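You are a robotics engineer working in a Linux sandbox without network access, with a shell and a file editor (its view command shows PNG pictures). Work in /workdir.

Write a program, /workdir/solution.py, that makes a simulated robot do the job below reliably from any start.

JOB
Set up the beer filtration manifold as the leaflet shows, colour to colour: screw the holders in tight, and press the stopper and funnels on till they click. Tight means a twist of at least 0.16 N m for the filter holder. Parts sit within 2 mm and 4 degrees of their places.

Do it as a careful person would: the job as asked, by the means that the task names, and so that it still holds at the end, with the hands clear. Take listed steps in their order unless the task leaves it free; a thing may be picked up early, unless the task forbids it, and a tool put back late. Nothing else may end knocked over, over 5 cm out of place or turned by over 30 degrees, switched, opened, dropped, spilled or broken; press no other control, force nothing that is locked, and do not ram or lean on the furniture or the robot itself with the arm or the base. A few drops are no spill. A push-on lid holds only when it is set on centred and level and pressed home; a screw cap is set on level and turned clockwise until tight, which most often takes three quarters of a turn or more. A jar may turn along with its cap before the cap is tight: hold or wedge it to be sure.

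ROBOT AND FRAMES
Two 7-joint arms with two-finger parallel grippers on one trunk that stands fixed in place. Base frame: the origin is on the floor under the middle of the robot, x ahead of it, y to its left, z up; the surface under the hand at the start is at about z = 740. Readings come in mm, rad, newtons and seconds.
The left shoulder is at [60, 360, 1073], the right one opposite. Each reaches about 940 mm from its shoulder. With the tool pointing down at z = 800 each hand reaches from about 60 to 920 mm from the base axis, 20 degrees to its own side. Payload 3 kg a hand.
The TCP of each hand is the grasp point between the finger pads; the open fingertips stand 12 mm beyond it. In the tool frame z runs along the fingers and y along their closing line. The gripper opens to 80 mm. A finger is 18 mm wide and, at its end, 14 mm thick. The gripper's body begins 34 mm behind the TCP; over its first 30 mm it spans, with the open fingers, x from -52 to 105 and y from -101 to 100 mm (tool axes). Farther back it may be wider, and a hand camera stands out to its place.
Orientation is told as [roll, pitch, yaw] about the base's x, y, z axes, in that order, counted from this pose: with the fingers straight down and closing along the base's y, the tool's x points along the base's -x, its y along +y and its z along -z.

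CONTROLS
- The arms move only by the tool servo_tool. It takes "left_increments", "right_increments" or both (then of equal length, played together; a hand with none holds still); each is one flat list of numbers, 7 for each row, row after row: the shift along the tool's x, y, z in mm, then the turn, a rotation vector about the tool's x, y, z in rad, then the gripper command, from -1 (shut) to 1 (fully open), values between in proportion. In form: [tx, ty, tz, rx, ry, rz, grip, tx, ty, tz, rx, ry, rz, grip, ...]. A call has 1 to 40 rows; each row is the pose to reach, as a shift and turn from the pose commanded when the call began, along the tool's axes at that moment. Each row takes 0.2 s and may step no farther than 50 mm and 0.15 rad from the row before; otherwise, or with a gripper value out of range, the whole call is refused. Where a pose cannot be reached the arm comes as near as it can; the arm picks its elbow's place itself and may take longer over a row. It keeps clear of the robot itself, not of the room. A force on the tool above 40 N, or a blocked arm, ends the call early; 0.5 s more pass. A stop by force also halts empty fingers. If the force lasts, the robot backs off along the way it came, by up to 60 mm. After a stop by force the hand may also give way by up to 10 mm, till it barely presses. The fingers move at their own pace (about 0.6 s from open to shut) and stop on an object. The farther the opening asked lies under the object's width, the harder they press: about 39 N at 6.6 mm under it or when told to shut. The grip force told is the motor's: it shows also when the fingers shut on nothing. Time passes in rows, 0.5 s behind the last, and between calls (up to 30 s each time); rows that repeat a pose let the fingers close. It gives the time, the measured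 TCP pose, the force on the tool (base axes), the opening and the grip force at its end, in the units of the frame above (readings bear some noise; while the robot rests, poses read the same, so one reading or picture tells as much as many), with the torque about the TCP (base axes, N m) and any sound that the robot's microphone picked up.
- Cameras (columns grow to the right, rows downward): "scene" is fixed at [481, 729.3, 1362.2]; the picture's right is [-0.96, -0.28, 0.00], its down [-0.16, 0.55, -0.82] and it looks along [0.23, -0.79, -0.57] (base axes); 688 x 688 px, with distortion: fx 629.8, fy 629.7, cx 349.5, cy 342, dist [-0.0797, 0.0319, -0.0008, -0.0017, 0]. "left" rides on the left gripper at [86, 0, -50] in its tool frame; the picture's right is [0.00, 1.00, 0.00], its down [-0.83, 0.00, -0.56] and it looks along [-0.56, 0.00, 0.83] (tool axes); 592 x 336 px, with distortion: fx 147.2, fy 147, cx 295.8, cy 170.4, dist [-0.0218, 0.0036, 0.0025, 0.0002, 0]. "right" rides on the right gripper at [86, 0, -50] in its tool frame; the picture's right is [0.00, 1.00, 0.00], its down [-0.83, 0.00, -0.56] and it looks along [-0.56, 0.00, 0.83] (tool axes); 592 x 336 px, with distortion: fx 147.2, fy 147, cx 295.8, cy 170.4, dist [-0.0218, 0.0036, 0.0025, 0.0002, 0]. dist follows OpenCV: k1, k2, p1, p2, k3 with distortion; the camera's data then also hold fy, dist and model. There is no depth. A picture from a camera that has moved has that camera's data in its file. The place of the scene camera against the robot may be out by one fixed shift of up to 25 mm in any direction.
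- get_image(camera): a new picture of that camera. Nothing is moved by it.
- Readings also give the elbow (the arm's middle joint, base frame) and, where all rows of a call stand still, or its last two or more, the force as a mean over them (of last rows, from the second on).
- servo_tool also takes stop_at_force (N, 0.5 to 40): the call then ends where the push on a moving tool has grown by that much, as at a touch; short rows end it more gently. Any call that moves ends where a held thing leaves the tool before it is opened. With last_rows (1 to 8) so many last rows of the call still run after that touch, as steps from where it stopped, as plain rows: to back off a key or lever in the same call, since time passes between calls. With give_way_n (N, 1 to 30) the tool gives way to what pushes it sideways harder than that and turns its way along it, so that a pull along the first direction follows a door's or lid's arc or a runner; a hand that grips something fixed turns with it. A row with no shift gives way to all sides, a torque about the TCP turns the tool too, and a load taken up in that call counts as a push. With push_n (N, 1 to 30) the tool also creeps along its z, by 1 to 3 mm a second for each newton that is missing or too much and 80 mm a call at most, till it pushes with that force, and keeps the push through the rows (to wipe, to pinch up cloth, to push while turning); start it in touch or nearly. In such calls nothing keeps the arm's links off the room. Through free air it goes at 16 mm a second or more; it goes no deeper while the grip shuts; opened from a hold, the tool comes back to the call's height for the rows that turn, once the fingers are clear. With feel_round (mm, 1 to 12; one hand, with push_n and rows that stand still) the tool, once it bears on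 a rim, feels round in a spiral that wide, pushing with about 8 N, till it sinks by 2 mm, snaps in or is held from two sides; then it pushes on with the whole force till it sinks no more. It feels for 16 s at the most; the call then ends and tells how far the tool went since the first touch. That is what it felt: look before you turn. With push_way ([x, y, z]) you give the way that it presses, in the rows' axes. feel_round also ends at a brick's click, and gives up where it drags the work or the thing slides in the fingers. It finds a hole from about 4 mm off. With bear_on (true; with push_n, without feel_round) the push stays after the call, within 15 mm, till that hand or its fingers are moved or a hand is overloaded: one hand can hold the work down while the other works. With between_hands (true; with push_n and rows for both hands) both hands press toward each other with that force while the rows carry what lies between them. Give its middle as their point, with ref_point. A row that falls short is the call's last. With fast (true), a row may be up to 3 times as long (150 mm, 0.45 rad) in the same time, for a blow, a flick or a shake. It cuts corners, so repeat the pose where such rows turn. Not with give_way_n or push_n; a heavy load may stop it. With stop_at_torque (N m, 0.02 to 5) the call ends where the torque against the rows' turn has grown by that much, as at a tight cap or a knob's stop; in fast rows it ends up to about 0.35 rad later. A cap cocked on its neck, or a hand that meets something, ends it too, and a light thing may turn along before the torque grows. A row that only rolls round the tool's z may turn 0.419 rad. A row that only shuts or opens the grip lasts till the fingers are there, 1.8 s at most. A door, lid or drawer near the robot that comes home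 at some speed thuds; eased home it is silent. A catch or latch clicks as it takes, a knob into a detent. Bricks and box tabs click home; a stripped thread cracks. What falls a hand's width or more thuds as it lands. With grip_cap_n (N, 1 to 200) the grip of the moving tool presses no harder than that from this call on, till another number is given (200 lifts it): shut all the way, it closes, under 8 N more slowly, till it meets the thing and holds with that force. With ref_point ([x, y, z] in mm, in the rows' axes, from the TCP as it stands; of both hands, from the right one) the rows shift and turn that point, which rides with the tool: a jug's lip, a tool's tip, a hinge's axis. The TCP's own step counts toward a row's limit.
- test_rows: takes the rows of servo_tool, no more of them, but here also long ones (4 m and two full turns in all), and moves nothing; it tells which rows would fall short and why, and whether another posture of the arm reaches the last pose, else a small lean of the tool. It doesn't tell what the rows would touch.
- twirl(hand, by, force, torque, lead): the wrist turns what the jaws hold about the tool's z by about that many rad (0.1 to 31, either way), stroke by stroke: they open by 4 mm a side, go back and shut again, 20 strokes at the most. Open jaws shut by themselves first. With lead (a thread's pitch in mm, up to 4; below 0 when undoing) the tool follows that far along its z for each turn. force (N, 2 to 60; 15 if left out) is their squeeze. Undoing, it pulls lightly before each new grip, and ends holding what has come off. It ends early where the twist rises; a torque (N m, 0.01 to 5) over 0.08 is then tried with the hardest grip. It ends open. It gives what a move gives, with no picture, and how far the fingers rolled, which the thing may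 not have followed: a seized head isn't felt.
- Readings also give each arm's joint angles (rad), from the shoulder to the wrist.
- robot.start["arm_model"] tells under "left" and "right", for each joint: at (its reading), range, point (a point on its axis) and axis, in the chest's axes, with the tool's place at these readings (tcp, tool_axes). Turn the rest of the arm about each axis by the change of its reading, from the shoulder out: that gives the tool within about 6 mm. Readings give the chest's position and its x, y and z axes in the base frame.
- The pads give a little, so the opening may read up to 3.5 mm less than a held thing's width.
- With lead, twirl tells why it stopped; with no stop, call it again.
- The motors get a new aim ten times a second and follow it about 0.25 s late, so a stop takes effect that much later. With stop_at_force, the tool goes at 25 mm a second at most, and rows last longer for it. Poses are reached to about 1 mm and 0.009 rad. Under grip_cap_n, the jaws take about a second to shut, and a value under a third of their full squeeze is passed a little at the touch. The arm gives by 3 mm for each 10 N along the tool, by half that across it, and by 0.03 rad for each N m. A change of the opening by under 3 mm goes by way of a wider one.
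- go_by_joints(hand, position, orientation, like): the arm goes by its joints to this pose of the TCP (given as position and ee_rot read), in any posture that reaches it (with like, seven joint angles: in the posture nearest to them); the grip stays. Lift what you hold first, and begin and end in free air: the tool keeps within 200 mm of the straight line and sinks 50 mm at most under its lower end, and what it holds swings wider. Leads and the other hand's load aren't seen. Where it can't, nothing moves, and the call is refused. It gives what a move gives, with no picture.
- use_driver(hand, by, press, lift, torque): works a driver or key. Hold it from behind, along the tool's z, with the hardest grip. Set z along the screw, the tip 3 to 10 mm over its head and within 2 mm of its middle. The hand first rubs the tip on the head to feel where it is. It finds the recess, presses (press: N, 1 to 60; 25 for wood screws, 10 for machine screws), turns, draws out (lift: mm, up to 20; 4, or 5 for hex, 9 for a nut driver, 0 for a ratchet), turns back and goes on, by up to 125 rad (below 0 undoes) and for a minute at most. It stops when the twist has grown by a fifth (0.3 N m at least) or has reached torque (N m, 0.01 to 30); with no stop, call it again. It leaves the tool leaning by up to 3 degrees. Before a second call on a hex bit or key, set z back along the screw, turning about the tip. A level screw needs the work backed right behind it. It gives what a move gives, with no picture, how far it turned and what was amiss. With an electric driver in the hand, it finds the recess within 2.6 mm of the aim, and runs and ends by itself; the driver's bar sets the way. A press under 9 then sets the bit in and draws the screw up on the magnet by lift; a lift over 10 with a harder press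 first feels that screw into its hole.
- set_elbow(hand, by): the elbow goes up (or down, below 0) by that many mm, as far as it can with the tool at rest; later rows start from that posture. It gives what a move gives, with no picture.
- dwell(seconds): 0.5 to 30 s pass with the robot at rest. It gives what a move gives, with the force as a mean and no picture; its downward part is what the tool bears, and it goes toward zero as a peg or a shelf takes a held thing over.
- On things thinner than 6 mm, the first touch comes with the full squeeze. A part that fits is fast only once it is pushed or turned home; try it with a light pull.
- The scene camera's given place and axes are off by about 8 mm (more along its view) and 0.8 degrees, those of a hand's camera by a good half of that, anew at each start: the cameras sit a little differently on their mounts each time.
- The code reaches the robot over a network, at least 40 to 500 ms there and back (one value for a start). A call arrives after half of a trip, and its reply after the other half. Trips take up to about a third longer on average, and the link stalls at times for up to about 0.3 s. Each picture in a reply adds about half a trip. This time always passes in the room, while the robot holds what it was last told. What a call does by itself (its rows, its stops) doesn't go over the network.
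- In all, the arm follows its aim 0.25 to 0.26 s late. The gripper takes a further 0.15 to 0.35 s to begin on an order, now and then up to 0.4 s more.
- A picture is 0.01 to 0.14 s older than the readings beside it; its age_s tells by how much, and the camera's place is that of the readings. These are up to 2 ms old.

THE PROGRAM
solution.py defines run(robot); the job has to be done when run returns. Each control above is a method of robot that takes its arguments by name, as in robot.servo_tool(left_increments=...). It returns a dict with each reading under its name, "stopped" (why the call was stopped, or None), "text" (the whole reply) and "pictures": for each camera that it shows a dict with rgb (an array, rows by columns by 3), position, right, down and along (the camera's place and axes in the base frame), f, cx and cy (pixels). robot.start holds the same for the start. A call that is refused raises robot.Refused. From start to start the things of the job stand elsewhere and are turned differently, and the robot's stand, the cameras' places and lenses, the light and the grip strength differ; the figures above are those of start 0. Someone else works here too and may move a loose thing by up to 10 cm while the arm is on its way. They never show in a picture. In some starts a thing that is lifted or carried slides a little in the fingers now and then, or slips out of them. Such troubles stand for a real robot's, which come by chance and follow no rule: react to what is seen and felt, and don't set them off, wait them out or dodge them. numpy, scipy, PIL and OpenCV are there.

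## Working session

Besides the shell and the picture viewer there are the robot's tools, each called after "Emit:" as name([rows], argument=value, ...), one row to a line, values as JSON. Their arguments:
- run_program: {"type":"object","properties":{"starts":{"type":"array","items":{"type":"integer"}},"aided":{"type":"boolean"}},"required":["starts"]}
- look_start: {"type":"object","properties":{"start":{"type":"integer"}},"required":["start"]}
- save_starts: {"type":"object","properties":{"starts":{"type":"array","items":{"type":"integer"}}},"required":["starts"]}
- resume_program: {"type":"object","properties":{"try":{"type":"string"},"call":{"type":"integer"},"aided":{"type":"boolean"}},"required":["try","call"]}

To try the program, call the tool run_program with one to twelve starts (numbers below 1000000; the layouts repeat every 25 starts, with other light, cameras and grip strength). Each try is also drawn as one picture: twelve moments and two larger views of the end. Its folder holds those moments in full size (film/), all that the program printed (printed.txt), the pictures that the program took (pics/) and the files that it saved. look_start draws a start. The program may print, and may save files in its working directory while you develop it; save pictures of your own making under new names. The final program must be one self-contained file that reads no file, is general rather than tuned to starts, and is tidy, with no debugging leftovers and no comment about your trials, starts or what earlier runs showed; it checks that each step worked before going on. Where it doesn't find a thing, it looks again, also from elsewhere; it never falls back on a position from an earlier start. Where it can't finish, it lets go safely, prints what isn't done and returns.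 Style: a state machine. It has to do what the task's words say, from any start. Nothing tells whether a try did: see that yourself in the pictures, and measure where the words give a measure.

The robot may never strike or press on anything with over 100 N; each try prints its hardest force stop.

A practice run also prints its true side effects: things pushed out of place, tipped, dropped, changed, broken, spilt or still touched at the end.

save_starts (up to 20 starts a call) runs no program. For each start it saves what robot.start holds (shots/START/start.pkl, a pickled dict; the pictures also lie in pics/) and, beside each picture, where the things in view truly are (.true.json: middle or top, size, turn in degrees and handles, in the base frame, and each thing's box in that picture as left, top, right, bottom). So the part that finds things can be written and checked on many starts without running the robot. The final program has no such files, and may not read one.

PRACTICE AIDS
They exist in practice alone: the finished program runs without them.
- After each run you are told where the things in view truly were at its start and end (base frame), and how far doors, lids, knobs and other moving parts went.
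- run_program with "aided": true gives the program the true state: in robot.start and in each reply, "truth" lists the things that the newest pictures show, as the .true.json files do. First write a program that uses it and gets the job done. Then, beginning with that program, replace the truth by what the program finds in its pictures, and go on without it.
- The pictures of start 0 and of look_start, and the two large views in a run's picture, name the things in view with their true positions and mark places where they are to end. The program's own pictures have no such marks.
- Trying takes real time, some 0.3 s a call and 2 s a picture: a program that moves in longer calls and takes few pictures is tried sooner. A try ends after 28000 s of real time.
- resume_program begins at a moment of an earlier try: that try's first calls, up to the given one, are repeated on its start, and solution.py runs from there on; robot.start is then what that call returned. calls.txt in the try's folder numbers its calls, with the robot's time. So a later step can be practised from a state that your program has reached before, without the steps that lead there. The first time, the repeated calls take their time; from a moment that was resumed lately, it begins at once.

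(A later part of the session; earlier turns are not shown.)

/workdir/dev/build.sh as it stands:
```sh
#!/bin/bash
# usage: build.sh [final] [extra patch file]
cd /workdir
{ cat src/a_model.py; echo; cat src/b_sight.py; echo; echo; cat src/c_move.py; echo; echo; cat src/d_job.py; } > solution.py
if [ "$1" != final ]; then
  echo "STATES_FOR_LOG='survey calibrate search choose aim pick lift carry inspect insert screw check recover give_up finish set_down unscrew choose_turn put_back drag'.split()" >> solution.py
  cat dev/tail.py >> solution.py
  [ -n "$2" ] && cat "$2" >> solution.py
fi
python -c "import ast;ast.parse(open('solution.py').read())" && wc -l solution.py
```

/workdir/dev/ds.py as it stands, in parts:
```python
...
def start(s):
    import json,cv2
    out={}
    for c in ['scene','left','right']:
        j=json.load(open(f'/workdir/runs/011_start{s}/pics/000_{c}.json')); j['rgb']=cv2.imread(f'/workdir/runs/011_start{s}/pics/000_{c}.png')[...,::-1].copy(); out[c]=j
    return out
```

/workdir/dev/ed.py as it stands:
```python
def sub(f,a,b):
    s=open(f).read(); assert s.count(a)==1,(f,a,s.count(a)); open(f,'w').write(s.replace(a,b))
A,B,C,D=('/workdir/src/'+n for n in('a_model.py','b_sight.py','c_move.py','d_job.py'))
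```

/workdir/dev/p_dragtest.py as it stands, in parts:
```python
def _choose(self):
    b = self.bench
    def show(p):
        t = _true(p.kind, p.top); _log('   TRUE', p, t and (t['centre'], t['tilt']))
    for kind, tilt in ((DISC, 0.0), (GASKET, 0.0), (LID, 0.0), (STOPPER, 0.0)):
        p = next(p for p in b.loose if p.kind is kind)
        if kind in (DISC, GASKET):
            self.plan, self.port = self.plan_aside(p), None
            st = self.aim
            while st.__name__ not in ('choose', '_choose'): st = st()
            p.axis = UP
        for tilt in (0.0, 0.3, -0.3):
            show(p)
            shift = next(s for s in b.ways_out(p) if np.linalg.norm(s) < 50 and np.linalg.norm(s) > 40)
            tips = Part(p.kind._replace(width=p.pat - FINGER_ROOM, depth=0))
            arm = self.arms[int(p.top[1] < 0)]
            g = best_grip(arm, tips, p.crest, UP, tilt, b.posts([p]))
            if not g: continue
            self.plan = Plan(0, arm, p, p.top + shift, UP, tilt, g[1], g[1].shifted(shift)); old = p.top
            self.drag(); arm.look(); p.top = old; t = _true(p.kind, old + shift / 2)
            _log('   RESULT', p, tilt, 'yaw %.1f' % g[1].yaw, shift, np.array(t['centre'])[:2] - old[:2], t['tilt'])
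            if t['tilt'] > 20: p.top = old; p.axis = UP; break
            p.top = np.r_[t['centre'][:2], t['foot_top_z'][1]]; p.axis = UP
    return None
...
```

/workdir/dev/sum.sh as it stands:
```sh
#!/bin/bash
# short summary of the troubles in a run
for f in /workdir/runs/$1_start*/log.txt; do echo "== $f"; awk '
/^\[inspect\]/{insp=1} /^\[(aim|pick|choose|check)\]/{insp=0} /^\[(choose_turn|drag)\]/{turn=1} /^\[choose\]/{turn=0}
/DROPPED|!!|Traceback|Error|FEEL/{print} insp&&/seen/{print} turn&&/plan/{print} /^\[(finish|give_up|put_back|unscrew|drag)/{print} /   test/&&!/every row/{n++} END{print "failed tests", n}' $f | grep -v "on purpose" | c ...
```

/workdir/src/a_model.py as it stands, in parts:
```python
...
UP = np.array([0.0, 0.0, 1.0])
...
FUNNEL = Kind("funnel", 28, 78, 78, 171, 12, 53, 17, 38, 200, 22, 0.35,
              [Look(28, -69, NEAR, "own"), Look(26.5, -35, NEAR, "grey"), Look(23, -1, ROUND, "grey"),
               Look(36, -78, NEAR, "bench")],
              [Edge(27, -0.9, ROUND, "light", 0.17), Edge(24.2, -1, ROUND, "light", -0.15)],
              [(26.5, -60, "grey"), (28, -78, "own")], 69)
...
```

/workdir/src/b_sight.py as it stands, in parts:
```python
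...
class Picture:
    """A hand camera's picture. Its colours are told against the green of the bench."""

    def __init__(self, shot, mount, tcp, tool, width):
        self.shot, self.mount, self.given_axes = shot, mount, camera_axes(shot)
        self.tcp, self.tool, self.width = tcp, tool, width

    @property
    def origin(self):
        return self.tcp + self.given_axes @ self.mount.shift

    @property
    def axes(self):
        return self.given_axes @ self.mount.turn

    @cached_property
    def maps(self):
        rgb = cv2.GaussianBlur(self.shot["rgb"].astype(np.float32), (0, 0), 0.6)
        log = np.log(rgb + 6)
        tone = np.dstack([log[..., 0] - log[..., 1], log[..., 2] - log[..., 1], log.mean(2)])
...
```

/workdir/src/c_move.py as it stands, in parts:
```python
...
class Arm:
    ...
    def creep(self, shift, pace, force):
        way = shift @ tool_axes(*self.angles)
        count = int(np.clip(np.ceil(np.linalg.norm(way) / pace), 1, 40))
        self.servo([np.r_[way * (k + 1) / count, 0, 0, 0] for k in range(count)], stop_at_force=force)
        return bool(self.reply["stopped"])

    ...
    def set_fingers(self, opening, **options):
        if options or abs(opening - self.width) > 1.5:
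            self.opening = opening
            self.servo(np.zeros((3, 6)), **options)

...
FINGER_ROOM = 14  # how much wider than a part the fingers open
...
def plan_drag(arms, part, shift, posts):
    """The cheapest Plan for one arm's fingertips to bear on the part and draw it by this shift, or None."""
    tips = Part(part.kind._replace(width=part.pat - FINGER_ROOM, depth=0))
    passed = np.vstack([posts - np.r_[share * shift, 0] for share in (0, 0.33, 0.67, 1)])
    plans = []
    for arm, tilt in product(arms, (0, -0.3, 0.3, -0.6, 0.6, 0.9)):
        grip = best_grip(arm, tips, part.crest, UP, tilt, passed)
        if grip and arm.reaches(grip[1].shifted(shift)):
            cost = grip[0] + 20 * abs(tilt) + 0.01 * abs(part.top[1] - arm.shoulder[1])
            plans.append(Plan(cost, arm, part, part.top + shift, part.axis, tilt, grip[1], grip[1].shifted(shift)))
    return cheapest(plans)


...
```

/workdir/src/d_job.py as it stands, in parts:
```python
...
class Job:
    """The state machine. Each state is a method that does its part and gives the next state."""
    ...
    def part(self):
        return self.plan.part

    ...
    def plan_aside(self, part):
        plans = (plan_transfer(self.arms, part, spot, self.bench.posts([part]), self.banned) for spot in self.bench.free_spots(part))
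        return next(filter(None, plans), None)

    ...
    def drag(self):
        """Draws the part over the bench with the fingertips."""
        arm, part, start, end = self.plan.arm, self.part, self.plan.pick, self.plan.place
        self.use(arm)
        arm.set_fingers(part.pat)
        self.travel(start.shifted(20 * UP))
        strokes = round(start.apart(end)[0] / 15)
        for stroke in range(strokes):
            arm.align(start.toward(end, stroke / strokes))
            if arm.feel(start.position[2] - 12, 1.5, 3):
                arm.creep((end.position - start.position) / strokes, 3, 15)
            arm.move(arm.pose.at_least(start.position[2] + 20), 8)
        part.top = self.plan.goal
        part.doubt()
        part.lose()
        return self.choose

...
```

Emit:
run_program(starts=[5], aided=true)

```text
start 5: the program ran to its end; ended at 307 s after 140 calls; force stops 0; side effects: none; picture: runs/028_start5/film.png
truly, at the start (base frame, mm): sintered disc middle [714.0, -211.0, 757.0], turned -81.0 degrees; gasket ring middle [645.0, -223.0, 755.0], turned -81.0 degrees; funnel lid middle [468.0, -163.0, 752.0], turned 121.0 degrees; sintered disc middle [727.0, -294.0, 757.0], turned -81.0 degrees; gasket ring middle [658.0, -305.0, 755.0], turned -81.0 degrees; funnel lid middle [521.0, -289.0, 752.0], turned -25.0 degrees; filter holder middle [549.0, 390.0, 769.0], turned -84.0 degrees; filter funnel middle [566.0, 28.0, 779.0], turned -155.0 degrees; filter holder middle [557.0, 300.0, 769.0], turned -84.0 degrees; filter funnel middle [721.0, 4.0, 779.0], turned -161.0 degrees; rubber stopper middle [406.0, 226.0, 755.0], turned -157.0 degrees; socket block middle [553.0, 345.0, 752.0], turned -84.0 degrees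; drying board middle [686.0, -258.0, 746.0], turned -81.0 degrees; manifold leaflet middle [922.0, -30.0, 873.0], turned -90.0 degrees; air filter middle [465.0, 645.0, 769.0], turned -90.0 degrees; stirrer motor middle [580.0, 670.0, 778.0], turned -90.0 degrees
truly, at the end (base frame, mm): sintered disc middle [407.0, 11.0, 744.0], turned -73.0 degrees; gasket ring middle [645.0, -223.0, 755.0], turned -81.0 degrees; funnel lid middle [468.0, -163.0, 752.0], turned 121.0 degrees; sintered disc middle [727.0, -294.0, 757.0], turned -81.0 degrees; gasket ring middle [658.0, -305.0, 755.0], turned -81.0 degrees; funnel lid middle [521.0, -289.0, 752.0], turned -25.0 degrees; filter funnel middle [566.0, 28.0, 779.0], turned -155.0 degrees; filter holder middle [557.0, 300.0, 769.0], turned -84.0 degrees; filter funnel middle [721.0, 4.0, 779.0], turned -161.0 degrees; hose plug middle [406.0, -658.0, 748.0], turned 0.0 degrees; hose plug middle [466.0, -698.0, 748.0], turned 0.0 degrees; socket block middle [553.0, 345.0, 752.0], turned -84.0 degrees; drying board middle [686.0, -258.0, 746.0], turned -81.0 degrees
Traceback (most recent call last):
  File "solution.py", line 1563, in run
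    job.run()
    ~~~~~~~^^
  File "solution.py", line 1012, in run
    state = state() if self.detours <= self.MOST_DETOURS else self.give_up()
            ~~~~~^^
  File "solution.py", line 1577, in _choose
    while st.__name__ not in ('choose', '_choose'): st = st()
                                                         ~~^^
  File "solution.py", line 1543, in g
    nxt = f(self)
  File "solution.py", line 1270, in aim
    part, bench = self.part, self.bench
                  ^^^^^^^^^
  File "solution.py", line 1025, in part
    return self.plan.part
           ^^^^^^^^^^^^^^
AttributeError: 'NoneType' object has no attribute 'part'
```

```bash
cd /workdir; grep "RESULT\|Error\|!!" runs/028_start5/log.txt; grep -m1 -A22 "^\[drag" runs/028_start5/log.txt | cut -c1-150
```

```text
   RESULT disc 0.0 yaw 0.3 [ 0. 45.  0.] [0.1 8.8] 0
   RESULT disc 0.3 yaw 0.3 [ 0. 45.  0.] [-1. 15.] 0
   RESULT disc -0.3 yaw -0.5 [ 0. 45.  0.] [-2.  7.] 0
   !! AttributeError 'NoneType' object has no attribute 'part'
AttributeError: 'NoneType' object has no attribute 'part'
[drag] t185 #86 disc  right
      #87 t188 servo r n3  p[411.3 -20.5 774.2] r[-0.009, -0.004, 0.314] F[-0.7 -0.6  0. ] w3.6   
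      #88 t191 servo r n9  p[410.3 -20.7 845.3] r[-0.002, -0.002, 0.316] F[ 1.   0.7 -0.2] w3.6   
      #89 t194 servo r n14 {'stop_at_force': 6} p[410.1 -19.9 778.8] r[0.003, -0.006, 0.316] F[-0.3 -0.5 -0.1] w3.6   [0.6, 0.4, 0.2, 2.4, -0.2, 0.3, 
      #90 t198 servo r n21 {'stop_at_force': 3} p[410.3 -20.3 759.6] r[0.003, -0.006, 0.316] F[-0.7  0.2 -0.1] w3.6 stopped in row 15 (right hand): FO
      #91 t200 servo r n6 {'stop_at_force': 15} p[410.2  -5.5 759.7] r[0.003, -0.006, 0.316] F[ 1.  -0.4  0.3] w3.6   
      #92 t202 servo r n7  p[409.5  -5.7 779.9] r[0.003, -0.006, 0.316] F[-0.6  0.8 -0.1] w3.6   
      #93 t203 servo r n1  p[410.4  -4.4 779.8] r[-0.002, 0.0, 0.316] F[-0.6  1.1  0.4] w3.6   
      #94 t204 servo r n1  p[410.3  -4.7 779.7] r[-0.002, 0.0, 0.316] F[-0.5  1.   0.3] w3.6   
      #95 t208 servo r n22 {'stop_at_force': 3} p[410.2  -5.4 759.7] r[-0.002, 0.0, 0.316] F[-0.5  0.2  0.8] w3.6 stopped in row 16 (right hand): FORC
      #96 t210 servo r n5 {'stop_at_force': 15} p[410.7   9.4 759.6] r[-0.004, 0.0, 0.316] F[-1.3 -0.6 -0.9] w3.6   
      #97 t212 servo r n7  p[410.9  10.5 779.2] r[0.004, 0.005, 0.316] F[0.4 0.4 0.4] w3.6   
      #98 t213 servo r n1  p[410.6   9.5 780.1] r[-0.002, 0.0, 0.316] F[-0.2  0.3 -0.2] w3.6   
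      #99 t214 servo r n1  p[410.4   9.7 780. ] r[-0.002, 0.0, 0.316] F[-0.3  1.   0.4] w3.6   
      #100 t215 servo r n1  p[409.6  10.1 780.3] r[0.005, -0.007, 0.306] F[-0.5  0.  -0.4] w3.6   
      #101 t219 servo r n22 {'stop_at_force': 3} p[409.3  10.1 759.7] r[0.004, -0.005, 0.307] F[-0.9  0.4  0. ] w3.6 stopped in row 15 (right hand): F
      #102 t221 servo r n5 {'stop_at_force': 15} p[408.9  25.9 759.5] r[0.004, -0.005, 0.307] F[-0.2 -0.3  0.6] w3.6   
      #103 t223 servo r n7  p[409.4  25.2 779.7] r[-0.002, -0.002, 0.307] F[ 0.7 -0.5 -0.2] w3.6   
      #105 picture 20
   RESULT disc 0.0 yaw 0.3 [ 0. 45.  0.] [0.1 8.8] 0
   TRUE disc ([410.0, -11.0, 744.0], 0)
[drag] t224 #105 disc  right
      #106 t227 servo r n9  p[408.6  24.8 845.1] r[-0.002, -0.002, 0.307] F[-0.2  0.3  0.9] w3.6   
```

```bash
cd /workdir/dev; python - <<'E'
from ed import *
sub(D,'''                arm.creep((end.position - start.position) / strokes, 3, 15)
''','''                arm.creep(-1.8 * UP, 2, 20)
                arm.creep((end.position - start.position) / strokes, 3, 15)
''')
sub('p_dragtest.py','''            self.plan, self.port = self.plan_aside(p), None
''','''            p.fallen = True; self.plan, self.port = self.plan_aside(p), None
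''')
E
./build.sh dev dev/p_dragtest.py
```

```text
1593 solution.py
```

Emit:
run_program(starts=[5], aided=true)

```text
start 5: the program ran to its end; ended at 770 s after 388 calls; force stops 0; side effects: none; picture: runs/029_start5/film.png
truly, at the start (base frame, mm): sintered disc middle [714.0, -211.0, 757.0], turned -81.0 degrees; gasket ring middle [645.0, -223.0, 755.0], turned -81.0 degrees; funnel lid middle [468.0, -163.0, 752.0], turned 121.0 degrees; sintered disc middle [727.0, -294.0, 757.0], turned -81.0 degrees; gasket ring middle [658.0, -305.0, 755.0], turned -81.0 degrees; funnel lid middle [521.0, -289.0, 752.0], turned -25.0 degrees; filter holder middle [549.0, 390.0, 769.0], turned -84.0 degrees; filter funnel middle [566.0, 28.0, 779.0], turned -155.0 degrees; filter holder middle [557.0, 300.0, 769.0], turned -84.0 degrees; filter funnel middle [721.0, 4.0, 779.0], turned -161.0 degrees; rubber stopper middle [406.0, 226.0, 755.0], turned -157.0 degrees; socket block middle [553.0, 345.0, 752.0], turned -84.0 degrees; drying board middle [686.0, -258.0, 746.0], turned -81.0 degrees; manifold leaflet middle [922.0, -30.0, 873.0], turned -90.0 degrees; air filter middle [465.0, 645.0, 769.0], turned -90.0 degrees; stirrer motor middle [580.0, 670.0, 778.0], turned -90.0 degrees
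truly, at the end (base frame, mm): sintered disc middle [409.0, 22.0, 744.0], turned -70.0 degrees; gasket ring middle [411.0, -327.0, 742.0], turned -78.0 degrees; funnel lid middle [425.0, -143.0, 752.0], turned 121.0 degrees; sintered disc middle [727.0, -294.0, 757.0], turned -81.0 degrees; gasket ring middle [658.0, -305.0, 755.0], turned -81.0 degrees; funnel lid middle [521.0, -289.0, 752.0], turned -25.0 degrees; filter holder middle [549.0, 390.0, 769.0], turned -84.0 degrees; filter funnel middle [566.0, 28.0, 779.0], turned -155.0 degrees; filter holder middle [557.0, 300.0, 769.0], turned -84.0 degrees; filter funnel middle [721.0, 4.0, 779.0], turned -161.0 degrees; rubber stopper middle [410.0, 221.0, 755.0], turned -127.0 degrees; socket block middle [553.0, 345.0, 752.0], turned -84.0 degrees; hose plug middle [406.0, -658.0, 748.0], turned 0.0 degrees; hose plug middle [466.0, -698.0, 748.0], turned 0.0 degrees
```

```bash
cd /workdir; grep "RESULT\|Error\|!!" runs/029_start5/log.txt; grep -m1 -A9 "^\[drag" runs/029_start5/log.txt | cut -c1-150
```

```text
   RESULT disc 0.0 yaw 0.3 [ 0. 45.  0.] [-0.8 43.8] 0
   RESULT disc 0.3 yaw -0.3 [ 0. 45.  0.] [ 0. 43.] 0
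   RESULT disc -0.3 yaw -0.3 [ -0. -45.   0.] [  0. -45.] 0
   RESULT gasket 0.0 yaw 0.2 [ -0. -45.   0.] [  1.4 -18.2] 0
   RESULT gasket 0.3 yaw 0.2 [ -0. -45.   0.] [  0. -14.] 0
   RESULT gasket -0.3 yaw 0.2 [ -0. -45.   0.] [  0. -35.] 0
   RESULT lid 0.0 yaw 0.2 [-39.   22.5   0. ] [-39.  24.] 0
   RESULT lid 0.3 yaw 0.3 [-22.5 -39.    0. ] [-24. -39.] 0
   RESULT lid -0.3 yaw 0.3 [22.5 39.   0. ] [20. 36.] 0
   RESULT stopper 0.0 yaw -0.2 [ -0. -45.   0.] [-2.  1.] 0
   RESULT stopper 0.3 yaw -0.2 [ -0. -45.   0.] [ 4. -3.] 0
   RESULT stopper -0.3 yaw -0.2 [ -0. -45.   0.] [ 0. -1.] 0
[drag] t180 #83 disc  right
      #84 t184 servo r n3  p[409.7 -20.  775. ] r[0.004, 0.0, 0.314] F[-0.1 -0.1 -0.4] w2.7   
      #85 t186 servo r n9  p[410.1 -19.7 846. ] r[-0.002, 0.003, 0.312] F[-0.5 -0.2  0.6] w2.7   
      #86 t190 servo r n14 {'stop_at_force': 6} p[409.6 -19.6 779.2] r[-0.004, 0.003, 0.312] F[-0.5  0.2 -0.2] w2.7   [0.6, 0.4, 0.2, 2.4, -0.2, 0.3, 
      #87 t194 servo r n22 {'stop_at_force': 3} p[410.1 -19.9 759.8] r[-0.002, 0.003, 0.312] F[0.1 0.7 0.4] w2.7 stopped in row 15 (right hand): FORCE
      #88 t195 servo r n1 {'stop_at_force': 20} p[410.1 -19.8 759.7] r[0.0, 0.0, 0.312] F[2.  0.3 3.9] w2.6   
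      #89 t197 servo r n5 {'stop_at_force': 15} p[410.1  -4.4 759.7] r[-0.002, 0.002, 0.312] F[-0.5 -1.9  5.6] w2.7   
      #90 t199 servo r n7  p[409.3  -5.1 777.5] r[-0.002, 0.004, 0.312] F[ 0.1  0.4 -0.6] w2.7   
      #91 t202 servo r n20 {'stop_at_force': 3} p[409.9  -5.4 759.8] r[-0.002, 0.004, 0.312] F[-0.2  0.  -0.4] w2.7 stopped in row 14 (right hand): FO
      #92 t203 servo r n1 {'stop_at_force': 20} p[410.   -5.3 759.7] r[-0.002, 0.004, 0.312] F[-1.   0.3  2.6] w2.6   
```

```bash
cd /workdir/dev; python - <<'E'
from ed import *
sub(A,'''    @property
    def pat(self):
        return 0 if self.toppled else self.kind.pat

''','')
sub(C,'width=part.pat - FINGER_ROOM','width=-FINGER_ROOM')
sub(C,"for one arm's fingertips to bear","for one arm's shut fingertips to bear")
sub(D,'arm.set_fingers(part.pat)','arm.set_fingers(0)')
sub(D,'''        """Draws the part over the bench with the fingertips."""''','''        """Draws the part over the bench with the fingertips, bearing down anew for each short stroke."""''')
E
cp p_drop.py p_cur.py; echo "DROP = {'disc': 1, 'gasket': 1}; SIDE = 10; DZ = (30, 80); ALONG = (0.25, 0.7)" >> p_cur.py
cat >> p_cur.py <<'E'
_choose0 = Job.choose
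def _choose(self):
    return None if self.steps[0][0] is FUNNEL else _choose0(self)
_choose.__name__ = 'choose'; Job.choose = _choose
E
./build.sh dev dev/p_cur.py
```

```text
1588 solution.py
```

Emit:
run_program(starts=[13,23,7,8], aided=true)

```text
start 13: the program ran to its end; ended at 1243 s after 552 calls; force stops 0; side effects: none; picture: runs/030_start13/film.png
truly, at the start (base frame, mm): sintered disc middle [590.0, -310.0, 757.0], turned -109.0 degrees; gasket ring middle [523.0, -288.0, 755.0], turned -109.0 degrees; funnel lid middle [738.0, -88.0, 752.0], turned -124.0 degrees; sintered disc middle [563.0, -390.0, 757.0], turned -109.0 degrees; gasket ring middle [497.0, -367.0, 755.0], turned -109.0 degrees; funnel lid middle [574.0, -557.0, 752.0], turned 27.0 degrees; filter holder middle [640.0, 248.0, 769.0], turned -104.0 degrees; filter funnel middle [724.0, 48.0, 780.0], turned 76.0 degrees; filter holder middle [618.0, 160.0, 769.0], turned -104.0 degrees; filter funnel middle [610.0, -57.0, 779.0], turned -62.0 degrees; rubber stopper middle [604.0, -162.0, 755.0], turned -50.0 degrees; drying board middle [543.0, -339.0, 746.0], turned -109.0 degrees; socket block middle [629.0, 204.0, 752.0], turned -104.0 degrees; air filter middle [515.0, 495.0, 769.0], turned -90.0 degrees; stirrer motor middle [630.0, 520.0, 778.0], turned -90.0 degrees; manifold leaflet middle [943.0, -149.0, 873.0], turned -87.0 degrees
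truly, at the end (base frame, mm): sintered disc middle [660.0, -15.0, 841.0], turned -91.0 degrees; gasket ring middle [660.0, -14.0, 843.0], turned -90.0 degrees; funnel lid middle [738.0, -88.0, 752.0], turned -124.0 degrees; sintered disc middle [660.0, -205.0, 841.0], turned -115.0 degrees; gasket ring middle [628.0, -200.0, 742.0], turned -96.0 degrees; funnel lid middle [574.0, -557.0, 752.0], turned 27.0 degrees; filter holder middle [660.0, -15.0, 817.0], turned -85.0 degrees; filter funnel middle [724.0, 48.0, 780.0], turned 76.0 degrees; filter holder middle [660.0, -205.0, 817.0], turned -106.0 degrees; filter funnel middle [495.0, -50.0, 779.0], turned -62.0 degrees; rubber stopper middle [660.0, -110.0, 813.0], turned -50.0 degrees; stirrer motor middle [630.0, 520.0, 778.0], turned -90.0 degrees; drying board middle [543.0, -339.0, 746.0], turned -109.0 degrees; stirrer shaft middle [630.0, 730.0, 811.0], turned -90.0 degrees; fitting block middle [630.0, 675.0, 756.0], turned -90.0 degrees; hose plug middle [456.0, -808.0, 748.0], turned 0.0 degrees
lift: dropped on purpose
aim: the disc isn't where it was
pick: the fingers missed the disc
lift: dropped on purpose
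lift: dropped on purpose
lift: dropped on purpose
there is no way to take hold of the gasket
Not done: gasket at the red port, funnel at the blue port, funnel at the red port, lid at the blue port, lid at the red port

start 23: the program ran to its end; ended at 1951 s after 795 calls; force stops 0; side effects: filt gasket0 on the floor; picture: runs/030_start23/film.png
truly, at the start (base frame, mm): sintered disc middle [557.0, -301.0, 757.0], turned -63.0 degrees; gasket ring middle [494.0, -333.0, 755.0], turned -63.0 degrees; funnel lid middle [335.0, -56.0, 752.0], turned -126.0 degrees; sintered disc middle [595.0, -376.0, 757.0], turned -63.0 degrees; gasket ring middle [532.0, -407.0, 755.0], turned -63.0 degrees; funnel lid middle [366.0, -241.0, 752.0], turned -11.0 degrees; filter holder middle [686.0, 225.0, 769.0], turned -116.0 degrees; filter funnel middle [391.0, 48.0, 779.0], turned 155.0 degrees; filter holder middle [647.0, 144.0, 769.0], turned -116.0 degrees; filter funnel middle [359.0, 217.0, 779.0], turned 0.0 degrees; rubber stopper middle [519.0, 325.0, 755.0], turned -135.0 degrees; socket block middle [666.0, 185.0, 752.0], turned -116.0 degrees; drying board middle [544.0, -354.0, 746.0], turned -63.0 degrees; manifold leaflet middle [809.0, -141.0, 873.0], turned -78.0 degrees; sparger tube middle [635.0, 595.0, 829.0], turned -90.0 degrees; stirrer motor middle [530.0, 570.0, 778.0], turned -90.0 degrees
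truly, at the end (base frame, mm): sintered disc middle [560.0, -155.0, 841.0], turned 112.0 degrees; funnel lid middle [335.0, -56.0, 752.0], turned -126.0 degrees; sintered disc middle [559.0, 35.0, 841.0], turned 125.0 degrees; gasket ring middle [559.0, 36.0, 843.0], turned -54.0 degrees; funnel lid middle [366.0, -241.0, 752.0], turned -11.0 degrees; filter holder middle [560.0, 35.0, 817.0], turned -122.0 degrees; filter funnel middle [391.0, 48.0, 779.0], turned 155.0 degrees; filter holder middle [560.0, -155.0, 817.0], turned -131.0 degrees; filter funnel middle [359.0, 217.0, 779.0], turned 0.0 degrees; rubber stopper middle [560.0, -60.0, 813.0], turned -152.0 degrees; air filter middle [415.0, 545.0, 769.0], turned -90.0 degrees; air filter middle [415.0, 600.0, 769.0], turned -90.0 degrees; spacer sleeve middle [415.0, 645.0, 762.0], turned -90.0 degrees; stirrer motor middle [530.0, 570.0, 778.0], turned -90.0 degrees; peg board middle [415.0, 670.0, 749.0], turned -90.0 degrees; impeller middle [415.0, 705.0, 755.0], turned -90.0 degrees
lift: dropped on purpose
inspect: the disc can't be made out
inspect: the disc can't be made out
inspect: the disc can't be made out
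inspect: the disc can't be made out
inspect: the disc can't be made out
inspect: the disc can't be made out
inspect: the disc can't be made out
inspect: the disc can't be made out
inspect: the disc can't be made out
inspect: the disc can't be made out
inspect: the disc can't be made out
lift: dropped on purpose
inspect: the disc can't be made out
inspect: the disc can't be made out
inspect: the disc can't be made out
lift: dropped on purpose
lift: dropped on purpose
not found: gasket
Not done: disc at the red port, gasket at the red port, funnel at the blue port, funnel at the red port, lid at the blue port, lid at the red port

start 7: the program ran to its end; ended at 1265 s after 523 calls; force stops 0; side effects: none; picture: runs/030_start7/film.png
truly, at the start (base frame, mm): sintered disc middle [627.0, -288.0, 757.0], turned -81.0 degrees; gasket ring middle [558.0, -299.0, 755.0], turned -81.0 degrees; funnel lid middle [507.0, -10.0, 752.0], turned 169.0 degrees; sintered disc middle [640.0, -371.0, 757.0], turned -81.0 degrees; gasket ring middle [571.0, -382.0, 755.0], turned -81.0 degrees; funnel lid middle [417.0, -377.0, 752.0], turned 38.0 degrees; filter holder middle [652.0, 292.0, 769.0], turned -70.0 degrees; filter funnel middle [398.0, 337.0, 779.0], turned 88.0 degrees; filter holder middle [683.0, 207.0, 769.0], turned -70.0 degrees; filter funnel middle [676.0, -24.0, 779.0], turned -104.0 degrees; rubber stopper middle [417.0, -78.0, 755.0], turned 138.0 degrees; socket block middle [667.0, 250.0, 752.0], turned -70.0 degrees; drying board middle [599.0, -335.0, 746.0], turned -81.0 degrees; manifold leaflet middle [870.0, -53.0, 873.0], turned -83.0 degrees
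truly, at the end (base frame, mm): sintered disc middle [610.0, 85.0, 841.0], turned -63.0 degrees; gasket ring middle [558.0, -299.0, 755.0], turned -81.0 degrees; funnel lid middle [507.0, -10.0, 752.0], turned 169.0 degrees; sintered disc middle [669.0, -142.0, 758.0], turned 171.0 degrees; gasket ring middle [571.0, -382.0, 755.0], turned -81.0 degrees; funnel lid middle [417.0, -377.0, 752.0], turned 38.0 degrees; filter holder middle [610.0, 85.0, 817.0], turned -71.0 degrees; filter funnel middle [398.0, 337.0, 779.0], turned 88.0 degrees; filter holder middle [610.0, -105.0, 817.0], turned -71.0 degrees; filter funnel middle [676.0, -24.0, 779.0], turned -104.0 degrees; rubber stopper middle [610.0, -10.0, 813.0], turned 138.0 degrees; air filter middle [465.0, 595.0, 769.0], turned -90.0 degrees; air filter middle [465.0, 650.0, 769.0], turned -90.0 degrees; spacer sleeve middle [465.0, 695.0, 762.0], turned -90.0 degrees; hose plug middle [406.0, -708.0, 748.0], turned 0.0 degrees; stirrer motor middle [580.0, 620.0, 778.0], turned -90.0 degrees
lift: dropped on purpose
lift: dropped on purpose
inspect: the disc can't be made out
inspect: the disc can't be made out
inspect: the disc can't be made out
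inspect: the disc can't be made out
inspect: the disc can't be made out
inspect: the disc can't be made out
inspect: the disc can't be made out
inspect: the disc can't be made out
inspect: the disc can't be made out
inspect: the disc can't be made out
inspect: the disc can't be made out
inspect: the disc can't be made out
Not done: disc at the red port, gasket at the blue port, gasket at the red port, funnel at the blue port, funnel at the red port, lid at the blue port, lid at the red port

start 8: the program ran to its end; ended at 1311 s after 536 calls; force stops 0; side effects: none; picture: runs/030_start8/film.png
truly, at the start (base frame, mm): sintered disc middle [649.0, -293.0, 757.0], turned -73.0 degrees; gasket ring middle [582.0, -313.0, 755.0], turned -73.0 degrees; funnel lid middle [655.0, -80.0, 752.0], turned -178.0 degrees; sintered disc middle [673.0, -374.0, 757.0], turned -73.0 degrees; gasket ring middle [605.0, -394.0, 755.0], turned -73.0 degrees; funnel lid middle [547.0, -76.0, 752.0], turned -81.0 degrees; filter holder middle [624.0, 323.0, 769.0], turned -59.0 degrees; filter funnel middle [478.0, 313.0, 779.0], turned -133.0 degrees; filter holder middle [670.0, 245.0, 769.0], turned -59.0 degrees; filter funnel middle [426.0, 189.0, 779.0], turned 35.0 degrees; rubber stopper middle [471.0, 14.0, 755.0], turned 156.0 degrees; drying board middle [627.0, -343.0, 746.0], turned -73.0 degrees; socket block middle [647.0, 284.0, 752.0], turned -59.0 degrees; manifold leaflet middle [853.0, 73.0, 873.0], turned -96.0 degrees
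truly, at the end (base frame, mm): sintered disc middle [610.0, 85.0, 841.0], turned -56.0 degrees; gasket ring middle [610.0, 86.0, 843.0], turned -56.0 degrees; funnel lid middle [444.0, -191.0, 752.0], turned -169.0 degrees; sintered disc middle [611.0, -105.0, 841.0], turned -12.0 degrees; gasket ring middle [611.0, -105.0, 843.0], turned -162.0 degrees; funnel lid middle [547.0, -76.0, 752.0], turned -81.0 degrees; filter holder middle [610.0, 85.0, 817.0], turned -62.0 degrees; filter funnel middle [478.0, 313.0, 779.0], turned -133.0 degrees; filter holder middle [610.0, -105.0, 817.0], turned -60.0 degrees; filter funnel middle [426.0, 189.0, 779.0], turned 35.0 degrees; rubber stopper middle [610.0, -10.0, 813.0], turned 156.0 degrees; air filter middle [465.0, 595.0, 769.0], turned -90.0 degrees; drying board middle [627.0, -344.0, 746.0], turned -74.0 degrees; manifold leaflet middle [853.0, 73.0, 873.0], turned -96.0 degrees; stirrer motor middle [580.0, 620.0, 778.0], turned -90.0 degrees; peg board middle [465.0, 720.0, 749.0], turned -90.0 degrees
lift: dropped on purpose
inspect: the disc can't be made out
inspect: the disc can't be made out
lift: dropped on purpose
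lift: dropped on purpose
aim: the gasket isn't where it was
lift: dropped on purpose
```

```bash
cd /workdir; dev/sum.sh 030 150 | grep -v "^failed\|finish" | uniq
```

```text
== /workdir/runs/030_start13/log.txt
   FEEL ['the left tool went since the first touch: [-0.1, 0.0, 0.0]']
   DROPPED disc 0.43 [ 606.3 -227.5  884.2] ([586.0, -222.0, 744.0], 0)
   seen disc 0.24 at [ 589.7 -310.3  759.4] [[0.07, -0.05, 1.0]] true-d [0.3 0.3] top-d 0.6 tilt 0 [590.0, -310.0, 757.0] cd [-0.5 -0.2 -1.3]
   !! Trouble the disc isn't where it was
   !! Trouble the fingers missed the disc
   seen disc 0.71 at [ 585.8 -221.6  747.8] [[-0.07, 0.07, 1.0]] true-d [ 0.2 -0.4] top-d -0.8 tilt 0 [586.0, -222.0, 744.0] cd [0.  0.2 0. ]
   DROPPED disc 0.56 [ 626.2 -213.1  884.6] ([596.0, -226.0, 744.0], 0)
   seen disc 0.73 at [ 596.5 -225.5  747.3] [[0.0, 0.0, 1.0]] true-d [-0.5 -0.5] top-d -0.3 tilt 0 [596.0, -226.0, 744.0] cd [ 0.5  0.5 -0.4]
[drag] t794 #350 disc  right
   seen disc 0.75 at [ 548.3 -176.1  747.4] [[0.0, 0.0, 1.0]] true-d [-0.3  0.1] top-d -0.4 tilt 0 [548.0, -176.0, 744.0] cd [ 0.3 -0.1 -0.3]
   DROPPED gasket 0.50 [ 580.1 -189.6  885.5] ([580.0, -190.0, 742.0], 0)
   seen gasket 0.91 at [ 579.5 -189.6  745.6] [[0.0, 0.0, 1.0]] true-d [ 0.5 -0.4] top-d -0.6 tilt 0 [580.0, -190.0, 742.0] cd [-0.5  0.4  1.1]
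   DROPPED gasket 0.65 [ 631.4 -199.4  885.9] ([628.0, -200.0, 742.0], 0)
   seen gasket 0.58 at [ 627.5 -200.1  745.9] [[0.0, 0.0, 1.0]] true-d [0.5 0.1] top-d -0.9 tilt 0 [628.0, -200.0, 742.0] cd [-0.5 -0.1  1.4]
   !! Stuck there is no way to take hold of the gasket
[give_up] t1213 #551  red right
== /workdir/runs/030_start23/log.txt
   DROPPED disc 0.41 [ 580.7 -205.9  884.4] ([557.0, -301.0, 757.0], 0)
   !! Trouble the disc can't be made out
   seen disc 0.18 at [ 563.5 -296.   752.2] [[-0.32, 0.42, 0.85]] true-d [-6.5 -5. ] top-d 7.8 tilt 0 [557.0, -301.0, 757.0] cd [ 7.6  3.5 -8. ]
   !! Trouble the disc can't be made out
   seen disc 0.20 at [ 558.8 -301.7  754.5] [[0.07, 0.05, 1.0]] true-d [-1.8  0.7] top-d 5.5 tilt 0 [557.0, -301.0, 757.0] cd [ 1.5 -0.9 -6.3]
   !! Trouble the disc can't be made out
   seen disc 0.13 at [621.9 106.9 771.1] [[0.33, 0.34, 0.88]] true-d [  47.1 -396.9] top-d -24.1 tilt 0 [669.0, -290.0, 744.0] cd [-48.4 395.6  23.8]
   !! Trouble the disc can't be made out
   seen disc 0.11 at [624.4 106.7 756.8] [[-0.26, 0.16, 0.95]] true-d [  44.6 -396.7] top-d -9.8 tilt 0 [669.0, -290.0, 744.0] cd [-43.7 396.1   9.2]
   !! Trouble the disc can't be made out
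   seen disc 0.03 at [884.2 154.4 751. ] [[-0.35, 0.24, 0.9]] true-d [-215.2 -444.4] top-d -4.0 tilt 0 [669.0, -290.0, 744.0] cd [216.6 443.5   3.6]
   !! Trouble the disc can't be made out
   seen disc 0.02 at [888.8 152.8 751.9] [[-0.3, -0.11, 0.95]] true-d [-219.8 -442.8] top-d -4.9 tilt 0 [669.0, -290.0, 744.0] cd [221.  443.3   4.3]
   !! Trouble the disc can't be made out
   seen disc 0.04 at [889.4 140.4 756.5] [[0.05, 0.35, 0.94]] true-d [-220.4 -430.4] top-d -9.5 tilt 0 [669.0, -290.0, 744.0] cd [220.2 429.1   8.9]
   !! Trouble the disc can't be made out
   seen disc 0.03 at [863.9 149.  761.6] [[0.51, -0.09, 0.86]] true-d [-194.9 -439. ] top-d -14.6 tilt 0 [669.0, -290.0, 744.0] cd [193.  439.4  14.4]
   !! Trouble the disc can't be made out
   seen disc 0.11 at [ 563.2 -392.   758.8] [[0.05, 0.36, 0.93]] true-d [-6.2 91. ] top-d 1.2 tilt 0 [557.0, -301.0, 757.0] cd [  6.  -92.4  -1.7]
   !! Trouble the disc can't be made out
   seen disc 0.03 at [886.5 150.7 760.7] [[-0.5, -0.13, 0.85]] true-d [-217.5 -440.7] top-d -13.7 tilt 0 [669.0, -290.0, 744.0] cd [219.4 441.1  13.5]
   !! Trouble the disc can't be made out
   seen disc 0.09 at [852.8 116.3 759.7] [[0.44, -0.09, 0.89]] true-d [-183.8 -406.3] top-d -12.7 tilt 0 [669.0, -290.0, 744.0] cd [182.1 406.7  12.3]
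   seen disc 0.74 at [ 669.3 -289.9  747.8] [[0.0, -0.0, 1.0]] true-d [-0.3 -0.1] top-d -0.8 tilt 0 [669.0, -290.0, 744.0] cd [0.3 0.1 0.1]
   DROPPED disc 0.58 [ 558.6 -215.8  884.4] ([588.0, -258.0, 747.0], 168)
   seen disc 0.68 at [ 589.7 -257.3  750.5] [[0.21, 0.1, 0.97]] true-d [-1.7 -0.7] top-d 4.5 tilt 168 [588.0, -258.0, 747.0] cd [ 0.9  0.3 -0.1]
[drag] t1291 #514 disc  right
   !! Trouble the disc can't be made out
   seen disc 0.21 at [ 588.  -182.6  747.9] [[0.1, -0.15, 0.98]] true-d [ 51.  -75.4] top-d -0.9 tilt 180 [639.0, -258.0, 744.0] cd [-51.4  75.9   0.2
   !! Trouble the disc can't be made out
   seen disc 0.21 at [ 594.4 -192.6  756.1] [[-0.21, -0.21, 0.95]] true-d [ 44.6 -65.4] top-d -9.1 tilt 180 [639.0, -258.0, 744.0] cd [-43.8  66.2   8
   !! Trouble the disc can't be made out
   seen disc 0.00 at [ 560.5 -386.1  740.3] [[0.14, 0.34, 0.93]] true-d [ 78.5 128.1] top-d 6.7 tilt 180 [639.0, -258.0, 744.0] cd [ -79.  -129.4   -7
   seen disc 0.80 at [ 639.4 -257.3  747.9] [[0.0, 0.0, 1.0]] true-d [-0.4 -0.7] top-d -0.9 tilt 180 [639.0, -258.0, 744.0] cd [0.4 0.7 0.2]
   DROPPED gasket 0.64 [537.1 -97.1 883.4] ([513.0, -92.0, 742.0], 180)
   seen gasket 0.87 at [513.  -92.  745.6] [[0.0, 0.0, 1.0]] true-d [0. 0.] top-d -0.6 tilt 180 [513.0, -92.0, 742.0] cd [-0.  -0.   1.1]
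   DROPPED gasket 0.49 [ 537.7 -123.7  885. ] ([559.0, 36.0, 843.0], 0)
   !! Stuck not found: gasket
[give_up] t1944 #794 gasket red left
== /workdir/runs/030_start7/log.txt
   FEEL ['the left tool went since the first touch: [-0.1, 0.0, 0.0]', 'stopped in row 2 (left hand): it sank and bears again, or is held from two sid
   DROPPED disc 0.48 [ 625.2 -153.5  886.1] ([628.0, -191.0, 744.0], 0)
   seen disc 0.67 at [ 627.4 -190.5  746.8] [[-0.0, 0.0, 1.0]] true-d [ 0.6 -0.5] top-d 0.2 tilt 0 [628.0, -191.0, 744.0] cd [-0.6  0.5 -1. ]
   DROPPED disc 0.34 [ 620.5 -160.6  884.9] ([669.0, -142.0, 758.0], 90)
   !! Trouble the disc can't be made out
   seen disc 0.00 at [ 642.8 -137.9  741.7] [[0.42, 0.32, 0.85]] true-d [26.2 -4.1] top-d 34.3 tilt 90 [669.0, -142.0, 758.0] cd [-27.8   2.9 -19.5]
   !! Trouble the disc can't be made out
   seen disc 0.11 at [704.4 168.2 752.4] [[-0.34, -0.34, 0.88]] true-d [-94.4 -83.2] top-d 92.6 tilt 0 [610.0, 85.0, 841.0] cd [ 95.7  84.4 -91.9]
   !! Trouble the disc can't be made out
   seen disc 0.11 at [697.3 163.9 761.1] [[0.29, 0.31, 0.91]] true-d [-87.3 -78.9] top-d 83.9 tilt 0 [610.0, 85.0, 841.0] cd [ 86.2  77.8 -83.3]
   !! Trouble the disc can't be made out
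   seen disc 0.30 at [ 643.6 -142.9  755.1] [[-0.25, -0.27, 0.93]] true-d [25.4  0.9] top-d 20.9 tilt 90 [669.0, -142.0, 758.0] cd [-24.4   0.1  -6.3]
   !! Trouble the disc can't be made out
   seen disc 0.00 at [681.8 182.1 741.7] [[0.17, -0.07, 0.98]] true-d [-71.8 -97.1] top-d 103.3 tilt 0 [610.0, 85.0, 841.0] cd [  71.2   97.3 -103. ]
   !! Trouble the disc can't be made out
   seen disc 0.00 at [677.2 187.5 736. ] [[-0.11, 0.36, 0.93]] true-d [ -67.2 -102.5] top-d 109.0 tilt 0 [610.0, 85.0, 841.0] cd [  67.6  101.1 -108.5
   !! Trouble the disc can't be made out
   seen disc 0.13 at [624.2 224.5 771.6] [[0.17, 0.12, 0.98]] true-d [ -14.2 -139.5] top-d 73.4 tilt 0 [610.0, 85.0, 841.0] cd [ 13.6 139.  -73. ]
   !! Trouble the disc can't be made out
   seen disc 0.06 at [ 583.2 -380.6  746.6] [[0.09, -0.47, 0.88]] true-d [ 85.8 238.6] top-d 29.4 tilt 90 [669.0, -142.0, 758.0] cd [ -86.1 -236.8  -1
   !! Trouble the disc can't be made out
   seen disc 0.14 at [620.3 232.1 776.3] [[0.36, -0.2, 0.91]] true-d [ -10.3 -147.1] top-d 68.7 tilt 0 [610.0, 85.0, 841.0] cd [  9.  147.9 -68.1]
   !! Trouble the disc can't be made out
   seen disc 0.00 at [956.  249.9 754. ] [[0.0, 0.0, 1.0]] true-d [-346.  -164.9] top-d 91.0 tilt 0 [610.0, 85.0, 841.0] cd [346.  164.9 -90.8]
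   !! Trouble the disc can't be made out
   seen disc 0.00 at [956.  245.9 754. ] [[0.0, 0.0, 1.0]] true-d [-346.  -160.9] top-d 91.0 tilt 0 [610.0, 85.0, 841.0] cd [346.  160.9 -90.8]
   !! Trouble the disc can't be made out
   seen disc 0.08 at [ 592.7 -292.7  752.6] [[0.05, 0.26, 0.96]] true-d [ 76.3 150.7] top-d 23.4 tilt 90 [669.0, -142.0, 758.0] cd [ -76.5 -151.7   -9
[give_up] t1252 #521 disc red right
== /workdir/runs/030_start8/log.txt
   DROPPED disc 0.38 [ 648.3 -199.4  883.5] ([648.0, -197.0, 744.0], 0)
   !! Trouble the disc can't be made out
   seen disc 0.15 at [ 665.9 -287.8  759.9] [[0.3, 0.35, 0.89]] true-d [-16.9  -5.2] top-d 0.1 tilt 0 [649.0, -293.0, 757.0] cd [15.8  3.9 -0.4]
   !! Trouble the disc can't be made out
   seen disc 0.20 at [ 666.3 -286.2  758.6] [[-0.46, -0.27, 0.85]] true-d [-17.3  -6.8] top-d 1.4 tilt 0 [649.0, -293.0, 757.0] cd [19.   7.8 -1.6]
   seen disc 0.77 at [ 647.7 -197.2  747.6] [[0.0, 0.0, 1.0]] true-d [0.3 0.2] top-d -0.6 tilt 0 [648.0, -197.0, 744.0] cd [-0.3 -0.2 -0.2]
   DROPPED disc 0.27 [ 637.5 -171.3  884.9] ([632.0, -199.0, 744.0], 0)
   seen disc 0.69 at [ 632.3 -198.7  748.1] [[0.0, 0.0, 1.0]] true-d [-0.3 -0.3] top-d -1.1 tilt 0 [632.0, -199.0, 744.0] cd [0.3 0.3 0.4]
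   DROPPED gasket 0.53 [ 609.5 -141.1  885.5] ([605.0, -314.0, 759.0], 170)
   seen gasket 0.77 at [ 605.2 -314.3  762.1] [[0.17, 0.0, 0.99]] true-d [-0.2  0.3] top-d 3.9 tilt 170 [605.0, -314.0, 759.0] cd [-0.2 -0.3  0.6]
   !! Trouble the gasket isn't where it was
   DROPPED gasket 0.46 [ 623.8 -215.9  884.7] ([625.0, -210.0, 742.0], 0)
   seen gasket 0.90 at [ 624.7 -210.4  745.9] [[0.0, 0.0, 1.0]] true-d [0.3 0.4] top-d -0.9 tilt 0 [625.0, -210.0, 742.0] cd [-0.3 -0.4  1.4]
```

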